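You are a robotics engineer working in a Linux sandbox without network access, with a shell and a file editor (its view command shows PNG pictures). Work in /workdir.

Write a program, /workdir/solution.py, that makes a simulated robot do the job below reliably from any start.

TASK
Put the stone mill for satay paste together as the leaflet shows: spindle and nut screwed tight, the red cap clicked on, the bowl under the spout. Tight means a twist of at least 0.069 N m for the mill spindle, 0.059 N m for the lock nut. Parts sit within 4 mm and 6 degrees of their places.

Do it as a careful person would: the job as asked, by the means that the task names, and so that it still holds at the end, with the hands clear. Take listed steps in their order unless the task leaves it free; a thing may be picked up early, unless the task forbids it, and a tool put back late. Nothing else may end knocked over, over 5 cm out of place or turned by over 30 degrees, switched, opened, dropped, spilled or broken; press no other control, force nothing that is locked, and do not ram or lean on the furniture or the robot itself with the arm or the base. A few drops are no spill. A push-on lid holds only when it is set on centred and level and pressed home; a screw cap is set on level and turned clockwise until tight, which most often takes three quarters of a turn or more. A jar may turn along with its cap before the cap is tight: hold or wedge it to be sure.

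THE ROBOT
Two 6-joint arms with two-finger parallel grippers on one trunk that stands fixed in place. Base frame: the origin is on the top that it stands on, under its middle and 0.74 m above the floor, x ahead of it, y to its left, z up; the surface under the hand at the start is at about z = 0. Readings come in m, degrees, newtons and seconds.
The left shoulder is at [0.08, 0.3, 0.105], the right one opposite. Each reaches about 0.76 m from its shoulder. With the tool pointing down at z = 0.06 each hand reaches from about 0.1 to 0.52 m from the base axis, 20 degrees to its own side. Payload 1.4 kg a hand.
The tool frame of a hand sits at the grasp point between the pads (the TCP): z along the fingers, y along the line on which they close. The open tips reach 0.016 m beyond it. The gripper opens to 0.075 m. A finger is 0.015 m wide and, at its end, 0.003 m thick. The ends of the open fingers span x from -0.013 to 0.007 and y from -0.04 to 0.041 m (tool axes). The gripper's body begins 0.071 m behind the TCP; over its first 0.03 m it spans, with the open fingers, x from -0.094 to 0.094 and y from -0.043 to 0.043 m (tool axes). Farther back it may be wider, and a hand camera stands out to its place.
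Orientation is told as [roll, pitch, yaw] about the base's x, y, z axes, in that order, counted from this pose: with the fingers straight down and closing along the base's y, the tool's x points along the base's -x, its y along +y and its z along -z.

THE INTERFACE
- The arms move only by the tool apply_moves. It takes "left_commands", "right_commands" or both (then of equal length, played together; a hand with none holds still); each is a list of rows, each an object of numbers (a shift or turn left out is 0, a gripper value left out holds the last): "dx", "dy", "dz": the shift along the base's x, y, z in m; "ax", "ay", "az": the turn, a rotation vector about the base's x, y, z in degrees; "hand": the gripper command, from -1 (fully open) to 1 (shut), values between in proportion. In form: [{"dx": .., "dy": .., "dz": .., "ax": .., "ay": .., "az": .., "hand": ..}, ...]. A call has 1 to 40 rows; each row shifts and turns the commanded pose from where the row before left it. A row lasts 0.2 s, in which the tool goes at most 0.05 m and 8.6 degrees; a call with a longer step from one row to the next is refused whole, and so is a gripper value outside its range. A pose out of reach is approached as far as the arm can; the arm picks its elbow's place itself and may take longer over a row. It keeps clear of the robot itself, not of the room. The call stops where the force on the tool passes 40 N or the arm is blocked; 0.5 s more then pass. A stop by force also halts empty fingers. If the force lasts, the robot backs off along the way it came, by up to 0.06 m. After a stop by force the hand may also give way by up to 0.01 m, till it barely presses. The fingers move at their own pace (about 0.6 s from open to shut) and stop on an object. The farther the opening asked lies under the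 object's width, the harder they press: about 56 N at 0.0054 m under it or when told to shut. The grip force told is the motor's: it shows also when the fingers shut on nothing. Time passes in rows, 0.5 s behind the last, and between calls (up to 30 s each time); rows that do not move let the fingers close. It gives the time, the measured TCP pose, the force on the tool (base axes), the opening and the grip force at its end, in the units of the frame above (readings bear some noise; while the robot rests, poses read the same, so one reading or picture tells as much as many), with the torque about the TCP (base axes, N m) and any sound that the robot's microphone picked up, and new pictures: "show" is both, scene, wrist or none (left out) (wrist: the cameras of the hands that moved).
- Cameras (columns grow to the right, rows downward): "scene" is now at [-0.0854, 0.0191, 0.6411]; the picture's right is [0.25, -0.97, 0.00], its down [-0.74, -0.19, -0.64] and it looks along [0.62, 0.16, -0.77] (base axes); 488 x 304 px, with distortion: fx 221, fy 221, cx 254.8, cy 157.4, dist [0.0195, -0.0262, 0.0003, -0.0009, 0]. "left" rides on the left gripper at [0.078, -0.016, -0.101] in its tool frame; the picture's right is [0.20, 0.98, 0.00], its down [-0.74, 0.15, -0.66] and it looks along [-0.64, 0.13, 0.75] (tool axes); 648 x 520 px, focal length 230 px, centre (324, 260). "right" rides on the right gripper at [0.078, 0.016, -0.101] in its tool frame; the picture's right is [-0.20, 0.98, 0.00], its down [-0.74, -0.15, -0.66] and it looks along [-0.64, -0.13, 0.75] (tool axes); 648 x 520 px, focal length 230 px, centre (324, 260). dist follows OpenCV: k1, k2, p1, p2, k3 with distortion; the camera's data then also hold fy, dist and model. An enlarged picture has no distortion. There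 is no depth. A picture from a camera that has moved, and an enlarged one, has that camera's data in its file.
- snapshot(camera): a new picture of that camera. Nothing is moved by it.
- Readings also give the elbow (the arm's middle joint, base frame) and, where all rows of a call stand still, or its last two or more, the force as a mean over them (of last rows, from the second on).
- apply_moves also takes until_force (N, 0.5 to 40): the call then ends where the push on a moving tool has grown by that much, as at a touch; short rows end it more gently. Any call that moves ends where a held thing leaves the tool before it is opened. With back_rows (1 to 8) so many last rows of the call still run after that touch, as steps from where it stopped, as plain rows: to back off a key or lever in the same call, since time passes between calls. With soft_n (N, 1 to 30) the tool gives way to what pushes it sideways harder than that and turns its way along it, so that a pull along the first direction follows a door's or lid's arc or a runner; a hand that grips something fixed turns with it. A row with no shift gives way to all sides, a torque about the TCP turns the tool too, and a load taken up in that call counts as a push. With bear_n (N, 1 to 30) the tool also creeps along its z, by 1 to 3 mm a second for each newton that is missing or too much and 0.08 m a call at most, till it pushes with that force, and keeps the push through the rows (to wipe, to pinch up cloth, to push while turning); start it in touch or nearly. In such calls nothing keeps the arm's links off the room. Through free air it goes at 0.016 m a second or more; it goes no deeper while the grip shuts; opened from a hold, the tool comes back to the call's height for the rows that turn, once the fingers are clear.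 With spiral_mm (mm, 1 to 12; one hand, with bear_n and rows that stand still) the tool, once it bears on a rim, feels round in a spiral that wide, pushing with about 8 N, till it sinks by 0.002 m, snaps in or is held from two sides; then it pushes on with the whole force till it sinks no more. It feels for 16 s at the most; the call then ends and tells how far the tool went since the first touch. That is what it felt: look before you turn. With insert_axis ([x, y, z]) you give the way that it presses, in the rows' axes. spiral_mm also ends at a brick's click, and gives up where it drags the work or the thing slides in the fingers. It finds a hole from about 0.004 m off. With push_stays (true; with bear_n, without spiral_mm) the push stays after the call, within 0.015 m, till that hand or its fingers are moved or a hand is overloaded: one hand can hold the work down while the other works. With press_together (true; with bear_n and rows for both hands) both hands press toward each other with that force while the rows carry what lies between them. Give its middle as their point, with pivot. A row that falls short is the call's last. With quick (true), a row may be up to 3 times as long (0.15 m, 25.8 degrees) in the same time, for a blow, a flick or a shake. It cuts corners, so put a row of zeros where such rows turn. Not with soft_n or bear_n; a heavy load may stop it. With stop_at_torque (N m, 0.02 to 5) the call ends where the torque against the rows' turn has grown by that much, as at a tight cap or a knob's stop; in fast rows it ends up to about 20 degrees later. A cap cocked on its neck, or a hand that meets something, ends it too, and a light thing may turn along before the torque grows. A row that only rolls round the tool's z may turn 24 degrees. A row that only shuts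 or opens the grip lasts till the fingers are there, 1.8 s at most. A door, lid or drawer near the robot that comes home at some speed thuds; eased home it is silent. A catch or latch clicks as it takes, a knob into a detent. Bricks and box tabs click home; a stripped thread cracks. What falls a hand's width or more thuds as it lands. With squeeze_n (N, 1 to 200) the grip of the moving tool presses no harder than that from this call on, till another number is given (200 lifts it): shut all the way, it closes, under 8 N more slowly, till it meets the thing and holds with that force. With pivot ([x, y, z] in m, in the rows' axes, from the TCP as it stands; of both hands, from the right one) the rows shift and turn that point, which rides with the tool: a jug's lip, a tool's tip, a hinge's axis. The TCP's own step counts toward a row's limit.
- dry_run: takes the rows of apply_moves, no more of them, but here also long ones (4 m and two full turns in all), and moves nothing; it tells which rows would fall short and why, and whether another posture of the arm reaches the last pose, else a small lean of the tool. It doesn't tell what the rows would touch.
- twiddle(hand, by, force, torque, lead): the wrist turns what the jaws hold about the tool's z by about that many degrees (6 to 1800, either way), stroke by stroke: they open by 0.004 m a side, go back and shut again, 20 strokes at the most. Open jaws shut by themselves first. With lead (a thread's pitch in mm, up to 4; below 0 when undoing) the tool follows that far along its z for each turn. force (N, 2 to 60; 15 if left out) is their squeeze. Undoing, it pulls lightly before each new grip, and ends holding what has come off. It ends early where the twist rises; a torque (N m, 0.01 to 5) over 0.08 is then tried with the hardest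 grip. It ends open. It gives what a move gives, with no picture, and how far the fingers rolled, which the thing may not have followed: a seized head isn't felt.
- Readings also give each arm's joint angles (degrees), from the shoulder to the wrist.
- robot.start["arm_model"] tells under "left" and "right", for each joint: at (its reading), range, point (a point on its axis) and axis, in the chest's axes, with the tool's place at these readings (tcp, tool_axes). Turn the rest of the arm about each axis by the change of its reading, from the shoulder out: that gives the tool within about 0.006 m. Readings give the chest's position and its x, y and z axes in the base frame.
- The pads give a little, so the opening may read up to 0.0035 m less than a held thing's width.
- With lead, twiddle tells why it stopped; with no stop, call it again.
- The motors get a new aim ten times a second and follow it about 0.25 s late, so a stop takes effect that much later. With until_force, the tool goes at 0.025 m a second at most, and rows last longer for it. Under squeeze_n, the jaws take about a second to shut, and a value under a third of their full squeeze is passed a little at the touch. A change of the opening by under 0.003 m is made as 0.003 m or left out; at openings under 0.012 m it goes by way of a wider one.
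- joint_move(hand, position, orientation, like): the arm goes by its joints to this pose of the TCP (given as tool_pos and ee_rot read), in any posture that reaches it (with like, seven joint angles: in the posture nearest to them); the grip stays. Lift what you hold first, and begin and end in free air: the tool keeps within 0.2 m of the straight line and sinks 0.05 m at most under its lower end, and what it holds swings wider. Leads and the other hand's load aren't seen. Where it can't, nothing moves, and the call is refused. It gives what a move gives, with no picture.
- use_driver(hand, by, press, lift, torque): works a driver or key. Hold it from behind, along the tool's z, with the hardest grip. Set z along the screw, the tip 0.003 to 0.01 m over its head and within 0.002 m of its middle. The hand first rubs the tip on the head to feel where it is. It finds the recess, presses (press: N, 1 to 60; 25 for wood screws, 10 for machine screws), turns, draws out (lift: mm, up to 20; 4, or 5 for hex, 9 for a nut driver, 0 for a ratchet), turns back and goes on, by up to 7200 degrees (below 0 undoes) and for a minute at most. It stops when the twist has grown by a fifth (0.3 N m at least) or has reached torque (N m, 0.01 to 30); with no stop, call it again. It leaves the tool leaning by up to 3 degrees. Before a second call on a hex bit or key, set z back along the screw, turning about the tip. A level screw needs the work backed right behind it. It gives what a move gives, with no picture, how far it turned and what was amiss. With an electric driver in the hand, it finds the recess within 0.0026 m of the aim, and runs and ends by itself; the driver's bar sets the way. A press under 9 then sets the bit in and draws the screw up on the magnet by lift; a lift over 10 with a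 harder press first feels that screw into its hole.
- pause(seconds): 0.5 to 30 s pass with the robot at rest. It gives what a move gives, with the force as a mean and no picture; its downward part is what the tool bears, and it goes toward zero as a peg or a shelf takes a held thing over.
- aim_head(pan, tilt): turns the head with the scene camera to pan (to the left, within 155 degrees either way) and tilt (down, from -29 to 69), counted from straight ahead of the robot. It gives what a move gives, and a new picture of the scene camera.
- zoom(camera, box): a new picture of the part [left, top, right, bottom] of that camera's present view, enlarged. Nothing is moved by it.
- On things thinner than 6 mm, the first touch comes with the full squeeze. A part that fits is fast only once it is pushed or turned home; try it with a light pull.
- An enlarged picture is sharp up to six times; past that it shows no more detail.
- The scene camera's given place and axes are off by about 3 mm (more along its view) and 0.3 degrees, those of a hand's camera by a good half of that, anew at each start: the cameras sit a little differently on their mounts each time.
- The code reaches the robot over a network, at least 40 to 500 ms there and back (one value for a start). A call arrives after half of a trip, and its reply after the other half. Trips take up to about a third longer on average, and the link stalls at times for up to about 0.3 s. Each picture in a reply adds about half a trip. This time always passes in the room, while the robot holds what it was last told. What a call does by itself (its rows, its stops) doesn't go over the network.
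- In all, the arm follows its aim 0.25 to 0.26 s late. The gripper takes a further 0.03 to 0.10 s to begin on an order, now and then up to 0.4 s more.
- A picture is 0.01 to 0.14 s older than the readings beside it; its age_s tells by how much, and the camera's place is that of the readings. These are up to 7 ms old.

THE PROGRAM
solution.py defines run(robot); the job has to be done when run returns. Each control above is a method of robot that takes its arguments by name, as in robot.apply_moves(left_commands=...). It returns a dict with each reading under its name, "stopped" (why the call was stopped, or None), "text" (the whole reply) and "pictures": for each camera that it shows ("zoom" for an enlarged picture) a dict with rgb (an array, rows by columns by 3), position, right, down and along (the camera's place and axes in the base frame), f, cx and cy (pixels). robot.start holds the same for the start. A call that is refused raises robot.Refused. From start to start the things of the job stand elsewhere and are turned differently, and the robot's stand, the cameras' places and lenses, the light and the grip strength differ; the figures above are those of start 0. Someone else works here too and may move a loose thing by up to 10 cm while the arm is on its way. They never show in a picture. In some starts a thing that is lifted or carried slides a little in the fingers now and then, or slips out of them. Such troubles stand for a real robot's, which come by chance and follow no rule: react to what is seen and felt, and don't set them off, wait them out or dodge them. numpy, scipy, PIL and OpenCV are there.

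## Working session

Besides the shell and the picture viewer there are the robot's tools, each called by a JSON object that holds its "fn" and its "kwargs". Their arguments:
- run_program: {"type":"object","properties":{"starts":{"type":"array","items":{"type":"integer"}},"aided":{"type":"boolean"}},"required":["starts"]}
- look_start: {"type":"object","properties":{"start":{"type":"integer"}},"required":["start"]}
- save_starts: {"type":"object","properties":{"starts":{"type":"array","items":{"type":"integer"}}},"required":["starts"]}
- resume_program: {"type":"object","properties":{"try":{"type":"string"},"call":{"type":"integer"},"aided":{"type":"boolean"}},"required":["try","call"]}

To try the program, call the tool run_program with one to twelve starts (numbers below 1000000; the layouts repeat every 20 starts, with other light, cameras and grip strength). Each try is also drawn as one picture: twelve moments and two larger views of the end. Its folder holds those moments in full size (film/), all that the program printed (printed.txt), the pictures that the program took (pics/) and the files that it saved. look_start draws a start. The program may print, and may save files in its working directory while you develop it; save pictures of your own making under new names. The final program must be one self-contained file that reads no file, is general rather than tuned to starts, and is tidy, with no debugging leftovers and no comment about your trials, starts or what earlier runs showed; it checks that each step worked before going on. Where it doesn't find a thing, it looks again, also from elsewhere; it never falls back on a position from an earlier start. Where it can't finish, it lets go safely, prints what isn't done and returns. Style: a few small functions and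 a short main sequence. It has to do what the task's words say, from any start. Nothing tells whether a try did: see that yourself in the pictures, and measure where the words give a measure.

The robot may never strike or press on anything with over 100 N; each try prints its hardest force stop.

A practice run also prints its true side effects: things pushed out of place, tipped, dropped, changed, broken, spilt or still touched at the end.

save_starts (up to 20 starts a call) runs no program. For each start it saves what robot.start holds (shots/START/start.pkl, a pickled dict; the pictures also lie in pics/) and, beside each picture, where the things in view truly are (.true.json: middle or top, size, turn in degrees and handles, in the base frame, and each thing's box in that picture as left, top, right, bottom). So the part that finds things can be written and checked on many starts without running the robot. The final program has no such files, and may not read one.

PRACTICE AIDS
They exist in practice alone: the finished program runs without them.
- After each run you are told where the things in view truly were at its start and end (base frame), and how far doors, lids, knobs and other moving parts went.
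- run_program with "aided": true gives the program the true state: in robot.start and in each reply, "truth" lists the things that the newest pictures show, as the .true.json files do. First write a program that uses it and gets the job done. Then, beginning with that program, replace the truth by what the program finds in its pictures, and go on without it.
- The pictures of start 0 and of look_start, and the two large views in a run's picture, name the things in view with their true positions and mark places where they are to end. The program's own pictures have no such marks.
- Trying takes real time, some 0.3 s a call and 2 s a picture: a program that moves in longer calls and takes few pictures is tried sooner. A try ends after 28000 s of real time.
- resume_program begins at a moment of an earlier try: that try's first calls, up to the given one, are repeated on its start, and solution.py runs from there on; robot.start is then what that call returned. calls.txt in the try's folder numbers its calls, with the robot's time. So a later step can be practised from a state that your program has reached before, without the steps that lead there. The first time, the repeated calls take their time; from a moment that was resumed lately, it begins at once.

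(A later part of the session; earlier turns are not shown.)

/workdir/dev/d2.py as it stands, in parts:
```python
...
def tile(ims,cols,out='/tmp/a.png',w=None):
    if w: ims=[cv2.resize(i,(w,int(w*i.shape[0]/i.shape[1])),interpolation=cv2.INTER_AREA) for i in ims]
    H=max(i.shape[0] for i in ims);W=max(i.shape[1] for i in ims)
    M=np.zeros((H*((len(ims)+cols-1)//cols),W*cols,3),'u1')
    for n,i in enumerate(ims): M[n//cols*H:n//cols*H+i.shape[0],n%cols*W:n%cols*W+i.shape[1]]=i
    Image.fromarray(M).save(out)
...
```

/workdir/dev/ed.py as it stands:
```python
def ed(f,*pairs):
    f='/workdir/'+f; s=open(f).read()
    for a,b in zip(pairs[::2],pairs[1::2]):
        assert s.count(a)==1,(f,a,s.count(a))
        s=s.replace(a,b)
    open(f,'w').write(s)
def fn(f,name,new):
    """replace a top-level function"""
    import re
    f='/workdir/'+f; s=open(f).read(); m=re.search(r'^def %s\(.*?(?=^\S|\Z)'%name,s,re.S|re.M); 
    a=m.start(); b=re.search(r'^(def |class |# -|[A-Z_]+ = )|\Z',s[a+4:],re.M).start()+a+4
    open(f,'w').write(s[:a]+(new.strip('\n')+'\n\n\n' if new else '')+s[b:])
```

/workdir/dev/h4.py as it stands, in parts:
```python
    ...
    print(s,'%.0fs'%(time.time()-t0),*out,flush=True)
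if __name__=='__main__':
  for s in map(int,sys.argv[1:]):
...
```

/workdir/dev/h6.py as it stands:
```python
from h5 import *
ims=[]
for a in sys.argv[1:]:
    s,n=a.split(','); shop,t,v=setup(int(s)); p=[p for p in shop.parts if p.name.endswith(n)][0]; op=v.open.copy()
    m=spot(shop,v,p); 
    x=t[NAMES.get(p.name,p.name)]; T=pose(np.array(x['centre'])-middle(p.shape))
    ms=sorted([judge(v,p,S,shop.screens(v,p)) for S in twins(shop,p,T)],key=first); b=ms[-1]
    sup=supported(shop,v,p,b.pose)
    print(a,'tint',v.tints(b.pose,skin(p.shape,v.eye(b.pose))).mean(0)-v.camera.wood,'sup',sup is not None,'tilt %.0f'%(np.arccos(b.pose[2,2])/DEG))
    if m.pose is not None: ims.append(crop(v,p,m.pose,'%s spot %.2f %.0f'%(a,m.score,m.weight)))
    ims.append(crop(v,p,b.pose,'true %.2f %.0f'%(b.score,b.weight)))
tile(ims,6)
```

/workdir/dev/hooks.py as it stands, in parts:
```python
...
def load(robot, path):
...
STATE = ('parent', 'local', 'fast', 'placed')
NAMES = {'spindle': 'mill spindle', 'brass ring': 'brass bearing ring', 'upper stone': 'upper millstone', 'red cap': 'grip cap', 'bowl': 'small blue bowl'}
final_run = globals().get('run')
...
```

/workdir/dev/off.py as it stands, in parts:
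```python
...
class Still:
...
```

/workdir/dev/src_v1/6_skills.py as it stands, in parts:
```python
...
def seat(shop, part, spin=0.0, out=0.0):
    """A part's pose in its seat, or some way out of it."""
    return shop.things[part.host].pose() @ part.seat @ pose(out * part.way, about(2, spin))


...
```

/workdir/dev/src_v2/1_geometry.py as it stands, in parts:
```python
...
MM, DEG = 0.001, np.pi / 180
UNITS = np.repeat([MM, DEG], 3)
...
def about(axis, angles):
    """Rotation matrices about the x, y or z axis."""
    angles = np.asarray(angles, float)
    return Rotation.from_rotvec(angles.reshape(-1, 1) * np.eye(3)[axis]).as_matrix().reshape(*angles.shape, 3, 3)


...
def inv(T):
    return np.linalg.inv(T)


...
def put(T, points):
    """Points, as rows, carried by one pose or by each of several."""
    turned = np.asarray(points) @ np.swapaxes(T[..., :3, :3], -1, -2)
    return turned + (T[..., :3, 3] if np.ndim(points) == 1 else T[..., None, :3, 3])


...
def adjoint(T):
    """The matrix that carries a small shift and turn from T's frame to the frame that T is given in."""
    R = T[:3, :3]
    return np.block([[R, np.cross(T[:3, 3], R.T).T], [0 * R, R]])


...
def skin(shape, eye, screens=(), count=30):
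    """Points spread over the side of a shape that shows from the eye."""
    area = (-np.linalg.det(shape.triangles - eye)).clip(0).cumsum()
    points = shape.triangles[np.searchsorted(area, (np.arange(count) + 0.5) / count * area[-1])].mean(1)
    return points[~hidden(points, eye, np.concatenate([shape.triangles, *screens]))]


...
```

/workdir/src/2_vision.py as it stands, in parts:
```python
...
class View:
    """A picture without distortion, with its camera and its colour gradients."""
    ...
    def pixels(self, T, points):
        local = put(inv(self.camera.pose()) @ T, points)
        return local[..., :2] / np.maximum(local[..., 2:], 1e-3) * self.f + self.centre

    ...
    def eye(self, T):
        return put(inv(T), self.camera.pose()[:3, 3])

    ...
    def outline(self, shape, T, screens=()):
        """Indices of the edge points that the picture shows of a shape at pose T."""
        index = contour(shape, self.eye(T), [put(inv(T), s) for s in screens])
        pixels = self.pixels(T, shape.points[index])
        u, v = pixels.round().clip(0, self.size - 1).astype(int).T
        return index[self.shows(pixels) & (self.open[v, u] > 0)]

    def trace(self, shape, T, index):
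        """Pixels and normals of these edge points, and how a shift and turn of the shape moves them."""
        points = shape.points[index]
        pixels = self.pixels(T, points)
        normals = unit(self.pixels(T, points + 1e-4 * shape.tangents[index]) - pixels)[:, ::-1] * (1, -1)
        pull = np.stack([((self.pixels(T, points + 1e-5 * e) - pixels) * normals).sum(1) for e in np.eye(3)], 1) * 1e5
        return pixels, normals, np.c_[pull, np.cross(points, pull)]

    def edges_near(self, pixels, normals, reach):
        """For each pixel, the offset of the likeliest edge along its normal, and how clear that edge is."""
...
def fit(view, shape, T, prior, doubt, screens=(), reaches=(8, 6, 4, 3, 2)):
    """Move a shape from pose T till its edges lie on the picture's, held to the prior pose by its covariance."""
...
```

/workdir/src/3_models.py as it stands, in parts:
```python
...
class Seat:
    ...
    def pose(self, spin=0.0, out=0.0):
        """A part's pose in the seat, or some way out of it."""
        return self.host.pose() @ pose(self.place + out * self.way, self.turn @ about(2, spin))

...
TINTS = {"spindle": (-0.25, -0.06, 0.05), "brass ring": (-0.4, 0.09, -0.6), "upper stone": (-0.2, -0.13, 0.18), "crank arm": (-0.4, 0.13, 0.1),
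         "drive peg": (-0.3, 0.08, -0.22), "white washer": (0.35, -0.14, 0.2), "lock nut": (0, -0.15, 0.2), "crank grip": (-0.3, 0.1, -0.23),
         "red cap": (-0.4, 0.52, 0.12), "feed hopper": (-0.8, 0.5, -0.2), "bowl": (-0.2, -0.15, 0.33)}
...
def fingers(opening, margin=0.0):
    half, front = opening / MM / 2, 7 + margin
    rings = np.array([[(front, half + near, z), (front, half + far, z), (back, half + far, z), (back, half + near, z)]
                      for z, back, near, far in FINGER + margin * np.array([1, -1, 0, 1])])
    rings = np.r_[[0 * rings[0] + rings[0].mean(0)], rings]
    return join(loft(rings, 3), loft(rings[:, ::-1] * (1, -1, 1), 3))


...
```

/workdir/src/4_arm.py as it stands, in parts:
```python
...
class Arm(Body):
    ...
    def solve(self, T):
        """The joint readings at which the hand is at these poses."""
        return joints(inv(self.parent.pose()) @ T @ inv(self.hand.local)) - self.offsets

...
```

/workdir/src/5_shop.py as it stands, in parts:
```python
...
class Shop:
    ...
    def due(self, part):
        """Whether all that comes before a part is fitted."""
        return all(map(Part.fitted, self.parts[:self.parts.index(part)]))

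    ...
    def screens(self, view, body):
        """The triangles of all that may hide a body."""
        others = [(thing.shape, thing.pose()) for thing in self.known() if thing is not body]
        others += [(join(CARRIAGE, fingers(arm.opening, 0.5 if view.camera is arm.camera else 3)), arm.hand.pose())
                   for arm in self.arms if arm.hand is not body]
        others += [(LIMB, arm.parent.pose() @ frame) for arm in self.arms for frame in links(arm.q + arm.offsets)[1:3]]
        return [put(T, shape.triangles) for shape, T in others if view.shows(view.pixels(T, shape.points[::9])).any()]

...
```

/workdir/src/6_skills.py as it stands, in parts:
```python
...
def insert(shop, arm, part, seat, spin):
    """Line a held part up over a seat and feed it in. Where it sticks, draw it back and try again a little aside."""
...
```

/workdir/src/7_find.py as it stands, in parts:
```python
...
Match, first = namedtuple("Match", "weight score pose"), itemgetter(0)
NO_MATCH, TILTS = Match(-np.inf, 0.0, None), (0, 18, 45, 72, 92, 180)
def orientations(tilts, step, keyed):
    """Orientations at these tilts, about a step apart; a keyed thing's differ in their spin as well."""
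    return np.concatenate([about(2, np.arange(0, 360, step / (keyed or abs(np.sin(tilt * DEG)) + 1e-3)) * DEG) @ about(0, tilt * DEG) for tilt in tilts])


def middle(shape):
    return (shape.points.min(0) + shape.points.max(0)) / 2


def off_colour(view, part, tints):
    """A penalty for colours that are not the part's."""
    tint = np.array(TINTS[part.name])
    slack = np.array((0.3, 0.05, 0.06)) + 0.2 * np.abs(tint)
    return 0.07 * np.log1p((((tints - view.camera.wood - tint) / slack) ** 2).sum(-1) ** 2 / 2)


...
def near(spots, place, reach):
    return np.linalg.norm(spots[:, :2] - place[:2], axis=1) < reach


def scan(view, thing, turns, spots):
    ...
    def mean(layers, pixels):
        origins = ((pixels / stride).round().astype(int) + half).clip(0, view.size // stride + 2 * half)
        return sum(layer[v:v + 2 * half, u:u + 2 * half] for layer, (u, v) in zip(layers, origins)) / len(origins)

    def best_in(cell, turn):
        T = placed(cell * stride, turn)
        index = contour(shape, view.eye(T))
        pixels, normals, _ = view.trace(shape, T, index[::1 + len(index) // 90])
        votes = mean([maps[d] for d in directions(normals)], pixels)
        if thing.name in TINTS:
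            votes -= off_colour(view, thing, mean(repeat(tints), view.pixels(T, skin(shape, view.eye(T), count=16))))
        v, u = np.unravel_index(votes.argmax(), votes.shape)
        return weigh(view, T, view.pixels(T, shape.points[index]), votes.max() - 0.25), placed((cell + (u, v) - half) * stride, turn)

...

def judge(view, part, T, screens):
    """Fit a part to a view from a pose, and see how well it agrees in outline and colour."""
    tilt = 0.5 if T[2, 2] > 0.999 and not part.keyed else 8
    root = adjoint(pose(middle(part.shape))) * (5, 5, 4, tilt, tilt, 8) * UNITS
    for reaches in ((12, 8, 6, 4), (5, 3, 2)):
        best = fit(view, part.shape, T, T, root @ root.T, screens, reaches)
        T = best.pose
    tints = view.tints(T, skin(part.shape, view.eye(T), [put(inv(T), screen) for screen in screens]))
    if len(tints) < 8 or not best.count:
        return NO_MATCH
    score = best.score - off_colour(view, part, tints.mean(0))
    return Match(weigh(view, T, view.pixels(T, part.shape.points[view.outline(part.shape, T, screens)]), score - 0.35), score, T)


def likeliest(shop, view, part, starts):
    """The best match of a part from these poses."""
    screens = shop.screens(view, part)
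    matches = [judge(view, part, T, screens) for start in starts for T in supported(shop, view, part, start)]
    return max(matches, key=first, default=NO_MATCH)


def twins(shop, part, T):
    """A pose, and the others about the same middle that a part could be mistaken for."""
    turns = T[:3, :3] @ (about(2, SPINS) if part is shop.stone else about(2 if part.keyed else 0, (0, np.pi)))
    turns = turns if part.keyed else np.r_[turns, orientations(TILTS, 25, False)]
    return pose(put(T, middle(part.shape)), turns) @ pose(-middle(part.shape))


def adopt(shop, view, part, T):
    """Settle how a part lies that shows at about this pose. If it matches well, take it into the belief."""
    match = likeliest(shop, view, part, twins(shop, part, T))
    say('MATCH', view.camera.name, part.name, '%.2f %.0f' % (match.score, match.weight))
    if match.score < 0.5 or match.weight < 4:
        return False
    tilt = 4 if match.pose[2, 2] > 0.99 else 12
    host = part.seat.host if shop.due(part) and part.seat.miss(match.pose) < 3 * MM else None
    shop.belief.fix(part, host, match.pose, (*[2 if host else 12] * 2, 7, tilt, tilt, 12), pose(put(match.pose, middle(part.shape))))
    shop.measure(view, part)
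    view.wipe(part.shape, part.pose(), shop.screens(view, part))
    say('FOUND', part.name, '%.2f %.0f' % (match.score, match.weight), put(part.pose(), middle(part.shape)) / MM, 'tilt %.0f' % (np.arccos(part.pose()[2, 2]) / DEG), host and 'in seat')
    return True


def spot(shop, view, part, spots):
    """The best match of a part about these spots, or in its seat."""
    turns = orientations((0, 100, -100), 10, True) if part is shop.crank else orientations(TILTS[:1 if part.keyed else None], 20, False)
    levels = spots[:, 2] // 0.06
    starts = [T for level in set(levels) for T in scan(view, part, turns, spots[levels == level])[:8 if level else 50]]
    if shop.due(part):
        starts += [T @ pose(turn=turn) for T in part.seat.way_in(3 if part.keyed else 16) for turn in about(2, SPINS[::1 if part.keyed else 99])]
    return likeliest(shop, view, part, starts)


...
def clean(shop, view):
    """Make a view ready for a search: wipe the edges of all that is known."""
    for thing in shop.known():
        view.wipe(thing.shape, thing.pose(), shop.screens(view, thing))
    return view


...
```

```bash
cd /workdir; cat > dev/k1.py <<'E'
from off import *
def dump(f):
    shop,v,p,arg,t=load(Still(None),f); v=View(dict(rgb=v.rgb,f=v.f,cx=v.centre[0]+.5,cy=v.centre[1]+.5),v.camera); return shop,clean(shop,v),p,arg,t
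def crop(v,p,T,text,n=200,scr=()):
    op=v.open; v.open=op*0+1; px=v.pixels(T,p.shape.points); c=(px.min(0)+px.max(0))/2; r=np.ptp(px,axis=0).max()*.6+14; k=n/2/r*(-1 if v.camera.name!='scene' else 1)
    im=cv2.warpAffine((255*(v.rgb/255)**.8).astype('u1'),np.array([[k,0,n/2-c[0]*k],[0,k,n/2-c[1]*k]]),(n,n),flags=cv2.INTER_CUBIC)
    for u in (v.pixels(T,p.shape.points[v.outline(p.shape,T,scr)])-c)*k+n/2: cv2.circle(im,tuple(int(x*16) for x in u),8,(0,255,0),-1,cv2.LINE_AA,4)
    for i,l in enumerate(text.split('|')): cv2.putText(im,l,(3,14+16*i),0,.5,(255,255,0),1,cv2.LINE_AA)
    v.open=op; return im
def right(p,T,t):
    if T is None: return False
    tilt=np.arccos(T[2,2])/DEG
    if p.name in('crank grip','brass ring','white washer'): tilt=min(tilt,180-tilt)
    return np.linalg.norm(put(T,middle(p.shape))-t['centre'])<.022 and abs(tilt-t['tilt'])<15
if __name__=='__main__':
    ims=[]
    for f in sorted(sum((glob.glob('/workdir/data/*%s*.pkl'%a) for a in sys.argv[1:]),[])):
        shop,v,p,arg,t=dump(f); tag=f[f.index('start')+5:-4].replace('_adopt','z').replace('_spot','w')
        m=likeliest(shop,v,p,twins(shop,p,arg)) if 'adopt' in f else spot(shop,v,p,arg); ok=right(p,m.pose,t)
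        print('%s %s%s %.2f %.0f;'%(tag,p.name.split()[-1],'' if ok else ' FALSE',m.score,m.weight),end=' ',flush=True)
        if m.pose is not None and (not ok or m.score<.65): ims.append(crop(v,p,m.pose,'%s|%.2f %.0f'%(tag,m.score,m.weight),scr=shop.screens(v,p)))
    tile(ims,8)
E
export OMP_NUM_THREADS=1 OPENBLAS_NUM_THREADS=1; time python3 dev/k1.py adopt
```

```text
21_0042z spindle FALSE 0.45 0; 21_0060z spindle 0.63 16; 21_0276z ring 0.84 29; 21_0334z stone 0.77 72; 21_0419z arm 0.76 61; 21_0485z peg 0.77 21; 21_0566z washer 0.87 23; 21_0629z nut 0.82 21; 21_0822z grip 0.92 38; 21_0932z cap 0.73 15; 21_1047z hopper 0.83 40; 21_1098z bowl 0.66 44; 23_0042z spindle 0.63 19; 23_0277z ring 0.89 28; 23_0532z stone 0.72 65; 23_0607z arm 0.82 74; 23_0671z peg FALSE 0.30 -5; 23_0689z peg FALSE 0.33 -2; 23_0784z washer FALSE 0.38 -1; 23_0802z washer 0.88 24; 23_0861z nut 0.78 23; 23_1058z grip 0.87 35; 23_1118z cap 0.74 10; 23_1203z hopper 0.73 34; 23_1262z bowl 0.75 56; 26_0312z stone 0.73 68; 26_0425z arm 0.72 55; 26_0500z arm 0.46 11; 26_0510z arm FALSE 0.29 -2; 26_0514z arm FALSE 0.00 -inf; 26_0524z arm FALSE 0.24 -8; 29_0042z spindle 0.72 16; 29_0356z arm 0.77 75; 29_0560z nut 0.75 20; 29_0913z hopper 0.61 21; 29_0964z bowl 0.74 56; 35_0042z spindle FALSE 0.33 -1; 35_0060z spindle 0.62 17; 35_0395z arm 0.67 52; 35_0608z nut FALSE 0.23 -6; 35_0626z nut 0.58 6; 35_0673z nut FALSE 0.00 -inf; 35_0677z nut FALSE 0.46 4; 35_0681z nut FALSE 0.47 2; 35_0685z nut FALSE 0.39 -0; 35_0689z nut FALSE 0.40 0; 37_0042z spindle 0.40 3; 37_0060z spindle 0.55 12; 38_0042z spindle FALSE 0.40 0; 38_0060z spindle 0.68 21; 38_0385z arm 0.59 33; 38_0578z nut 0.79 18; 38_0904z hopper 0.89 48; 38_0961z bowl 0.70 45; 
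real	0m30.277s
user	0m30.048s
sys	0m0.172s
```

View /tmp/a.png

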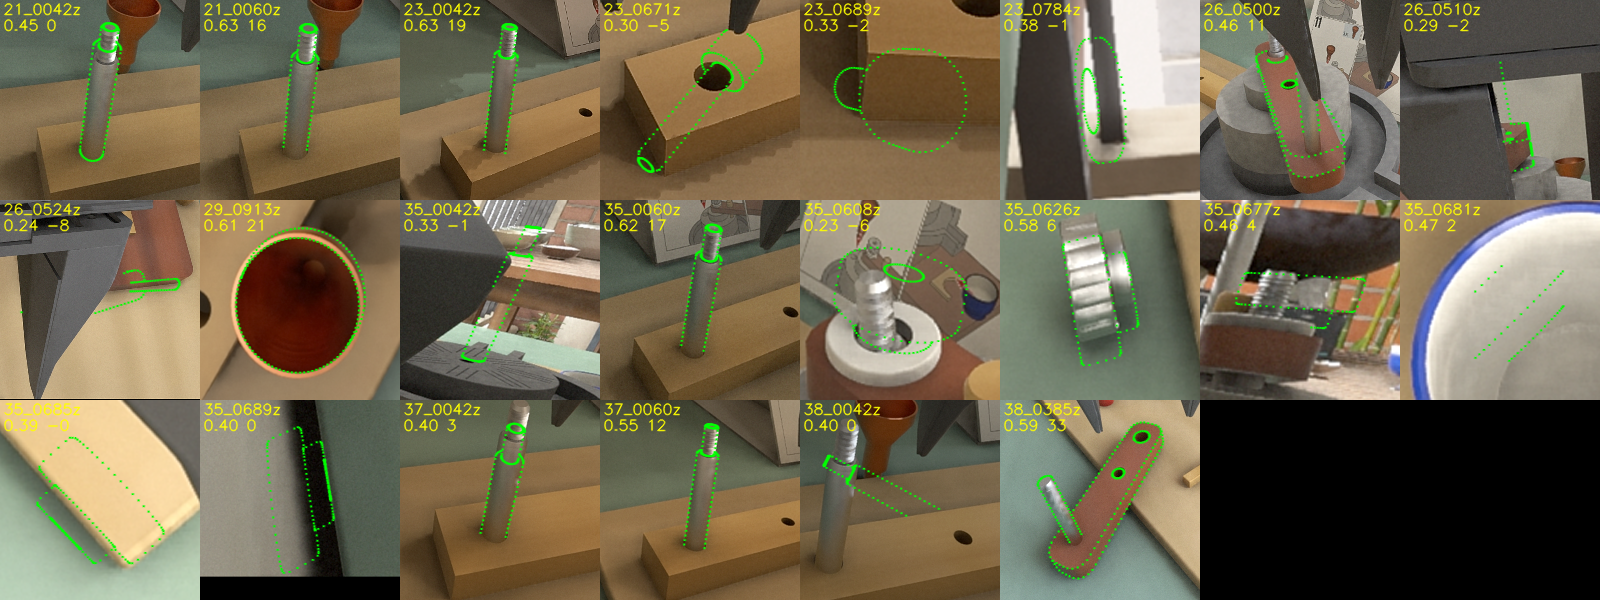

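```bash
cd /workdir; python3 - <<'E'
import sys; sys.path.insert(0,'dev')
from ed import *
fn('src/7_find.py','weigh','''
def stretches(view, T, pixels):
    """For points on an outline, the share that each has in its stretch of 3 mm."""
    _, same, counts = np.unique(pixels * np.linalg.norm(view.eye(T)) / view.f // (3 * MM), axis=0, return_inverse=True, return_counts=True)
    return 1 / counts[same.ravel()]


def weigh(T, shares, score):
    """The weight of a match: how well it agrees, over what length, and less for a thing that does not stand upright."""
    return (score - 0.05 * (T[2, 2] < 0.99) - 0.05 * (T[2, 2] < -0.5)) * shares.sum()
''')
fn('src/7_find.py','judge','''
def judge(view, part, T, screens):
    """Fit a part to a view from a pose, and see how well it agrees: in its outline, in the worst direction too, and in colour."""
    tilt = 0.5 if T[2, 2] > 0.999 and not part.keyed else 8
    root = adjoint(pose(middle(part.shape))) * (5, 5, 4, tilt, tilt, 8) * UNITS
    slack = max(1.5, 0.7 * MM * view.f / np.linalg.norm(view.eye(T)))
    for reaches in ((8, 5.5, 4, 2.7), (3.3, 2, 1.3)):
        T = fit(view, part.shape, T, T, root @ root.T, screens, np.multiply(reaches, slack)).pose
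    index = view.outline(part.shape, T, screens)
    tints = view.tints(T, skin(part.shape, view.eye(T), [put(inv(T), screen) for screen in screens]))
    if len(tints) < 6 or len(index) < 12:
        return NO_MATCH
    pixels, normals, _ = view.trace(part.shape, T, index)
    offset, clear = view.edges_near(pixels, normals, 1.3 * slack)
    shares, agreement = stretches(view, T, pixels), clear * np.exp(-(offset / slack) ** 2)
    worst = np.linalg.eigvals(np.linalg.solve(normals.T * shares @ normals + 0.2 * np.eye(2), normals.T * shares * agreement @ normals)).real.min()
    score = (np.average(agreement, weights=shares) + worst) / 2 - off_colour(view, part, tints.mean(0))
    return Match(weigh(T, shares, score - 0.3), score, T)
''')
fn('src/7_find.py','twins','''
def twins(part, T):
    """A pose, and the others about the same middle that a part could be mistaken for."""
    turns = T[:3, :3] @ about(2 if part.keyed else 0, (0, np.pi))
    turns = turns if part.keyed else np.r_[turns, orientations(TILTS, 25, False)]
    shifts = pose(np.outer((-12, -8, -4, 4, 8, 12), (0, 0, MM)))
    return np.r_[pose(put(T, middle(part.shape)), turns) @ pose(-middle(part.shape)), T @ shifts, [part.pose()]]
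''')
ed('src/7_find.py','twins(shop, part, T))','twins(part, T))',
'weigh(view, T, view.pixels(T, shape.points[index]), votes.max() - 0.25)','weigh(T, stretches(view, T, view.pixels(T, shape.points[index])), votes.max() - 0.25)',
'orientations((0, 100, -100), 10, True)','orientations((0, 105, -105), 10, True)',
'''    if shop.due(part):
        starts +=''','''    if shop.due(part) and near(spots, part.seat.pose()[:3, 3], 0.05).any():
        starts +=''',
'    return likeliest(shop, view, part, starts)','    return likeliest(shop, view, part, starts + [part.pose()])')
ed('src/3_models.py','rings = np.r_[[0 * rings[0] + rings[0].mean(0)], rings]','rings = np.r_[[0 * rings[0] + rings[0].mean(0)], rings, [0 * rings[-1] + rings[-1].mean(0)]]')
E
sed -i 's/twins(shop,p,/twins(p,/' dev/k1.py dev/h6.py; export OMP_NUM_THREADS=1 OPENBLAS_NUM_THREADS=1; sed -i 's/    tile(ims,8)/    tile(ims,8,"\/tmp\/b.png" if "spot" in sys.argv[1] else "\/tmp\/a.png")/' dev/k1.py; python3 dev/k1.py adopt > /tmp/o1 & python3 dev/k1.py spot > /tmp/o2; wait; cat /tmp/o1; echo; echo; cat /tmp/o2
```

```text
21_0042z spindle 0.70 22; 21_0060z spindle 0.69 23; 21_0276z ring 0.86 33; 21_0334z stone 0.77 81; 21_0419z arm 0.83 78; 21_0485z peg 0.77 23; 21_0566z washer 0.88 24; 21_0629z nut 0.80 21; 21_0822z grip 0.94 44; 21_0932z cap 0.77 18; 21_1047z hopper 0.83 47; 21_1098z bowl 0.71 58; 23_0042z spindle 0.69 25; 23_0277z ring 0.89 30; 23_0532z stone 0.77 81; 23_0607z arm 0.82 84; 23_0671z peg FALSE 0.25 -5; 23_0689z peg FALSE 0.29 -2; 23_0784z washer FALSE 0.57 5; 23_0802z washer 0.90 28; 23_0861z nut 0.80 26; 23_1058z grip 0.89 40; 23_1118z cap 0.78 12; 23_1203z hopper 0.75 41; 23_1262z bowl 0.78 70; 26_0312z stone 0.74 85; 26_0425z arm 0.75 66; 26_0500z arm 0.75 50; 26_0510z arm 0.58 23; 26_0514z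 arm 0.76 54; 26_0524z arm FALSE 0.19 -9; 29_0042z spindle 0.80 22; 29_0356z arm 0.81 89; 29_0560z nut 0.81 25; 29_0913z hopper 0.65 28; 29_0964z bowl 0.80 70; 35_0042z spindle FALSE 0.11 -12; 35_0060z spindle 0.63 21; 35_0395z arm 0.70 64; 35_0608z nut FALSE 0.24 -4; 35_0626z nut 0.73 15; 35_0673z nut FALSE 0.26 -1; 35_0677z nut FALSE 0.51 7; 35_0681z nut FALSE 0.47 2; 35_0685z nut FALSE 0.23 -5; 35_0689z nut FALSE 0.23 -8; 37_0042z spindle 0.68 26; 37_0060z spindle 0.58 17; 38_0042z spindle 0.57 16; 38_0060z spindle 0.74 27; 38_0385z arm 0.62 48; 38_0578z nut 0.85 22; 38_0904z hopper 0.88 52; 38_0961z bowl 0.74 55; 

21_0041w spindle 0.42 6; 21_0057w spindle 0.57 14; 21_0059w spindle 0.39 4; 21_0275w ring 0.80 19; 21_0333w stone 0.72 67; 21_0418w arm 0.63 45; 21_0484w peg 0.74 15; 21_0565w washer 0.77 17; 21_0628w nut 0.70 17; 21_0821w grip 0.86 38; 21_0931w cap 0.85 20; 21_1046w hopper 0.90 53; 21_1097w bowl 0.67 55; 23_0041w spindle 0.50 12; 23_0276w ring 0.77 15; 23_0531w stone 0.74 75; 23_0604w arm 0.57 28; 23_0606w arm 0.70 60; 23_0670w peg FALSE 0.31 -1; 23_0686w peg FALSE 0.48 4; 23_0688w peg FALSE 0.39 1; 23_0690w peg FALSE 0.47 4; 23_0783w washer FALSE 0.64 9; 23_0799w washer 0.96 17; 23_0801w washer 0.79 18; 23_0860w nut 0.73 21; 23_1057w grip 0.87 36; 23_1117w cap FALSE 0.79 14; 23_1202w hopper 0.74 32; 23_1261w bowl 0.74 64; 26_0311w stone 0.69 68; 26_0424w arm 0.69 57; 26_0497w arm 0.78 46; 26_0499w arm 0.80 38; 26_0501w arm 0.77 46; 26_0503w arm FALSE 0.08 -35; 26_0506w arm FALSE 0.00 -inf; 26_0509w arm 0.59 20; 26_0513w arm 0.57 28; 26_0517w arm FALSE 0.39 3; 26_0520w arm FALSE 0.00 -inf; 26_0523w arm FALSE 0.33 -1; 26_0527w arm FALSE 0.19 -17; 26_0530w arm FALSE 0.17 -28; 29_0041w spindle 0.72 16; 29_0355w arm 0.70 52; 29_0559w nut 0.72 20; 29_0912w hopper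 0.61 23; 29_0963w bowl 0.68 54; 35_0041w spindle 0.50 10; 35_0057w spindle 0.57 14; 35_0059w spindle 0.61 18; 35_0394w arm 0.67 57; 35_0607w nut FALSE 0.43 3; 35_0623w nut 0.54 9; 35_0625w nut 0.51 6; 35_0670w nut 0.68 15; 35_0672w nut FALSE 0.59 5; 35_0674w nut 0.67 15; 35_0676w nut FALSE 0.31 -1; 35_0678w nut 0.68 14; 35_0680w nut FALSE 0.52 3; 35_0682w nut FALSE 0.55 9; 35_0684w nut FALSE 0.30 -3; 35_0688w nut FALSE 0.20 -6; 35_0692w nut FALSE 0.36 1; 37_0041w spindle 0.65 23; 37_0057w spindle 0.74 23; 37_0059w spindle 0.38 5; 38_0041w spindle 0.49 11; 38_0057w spindle 0.73 25; 38_0059w spindle 0.51 13; 38_0384w arm 0.56 36; 38_0577w nut 0.66 12; 38_0903w hopper 0.90 49; 38_0960w bowl 0.60 36; 
```

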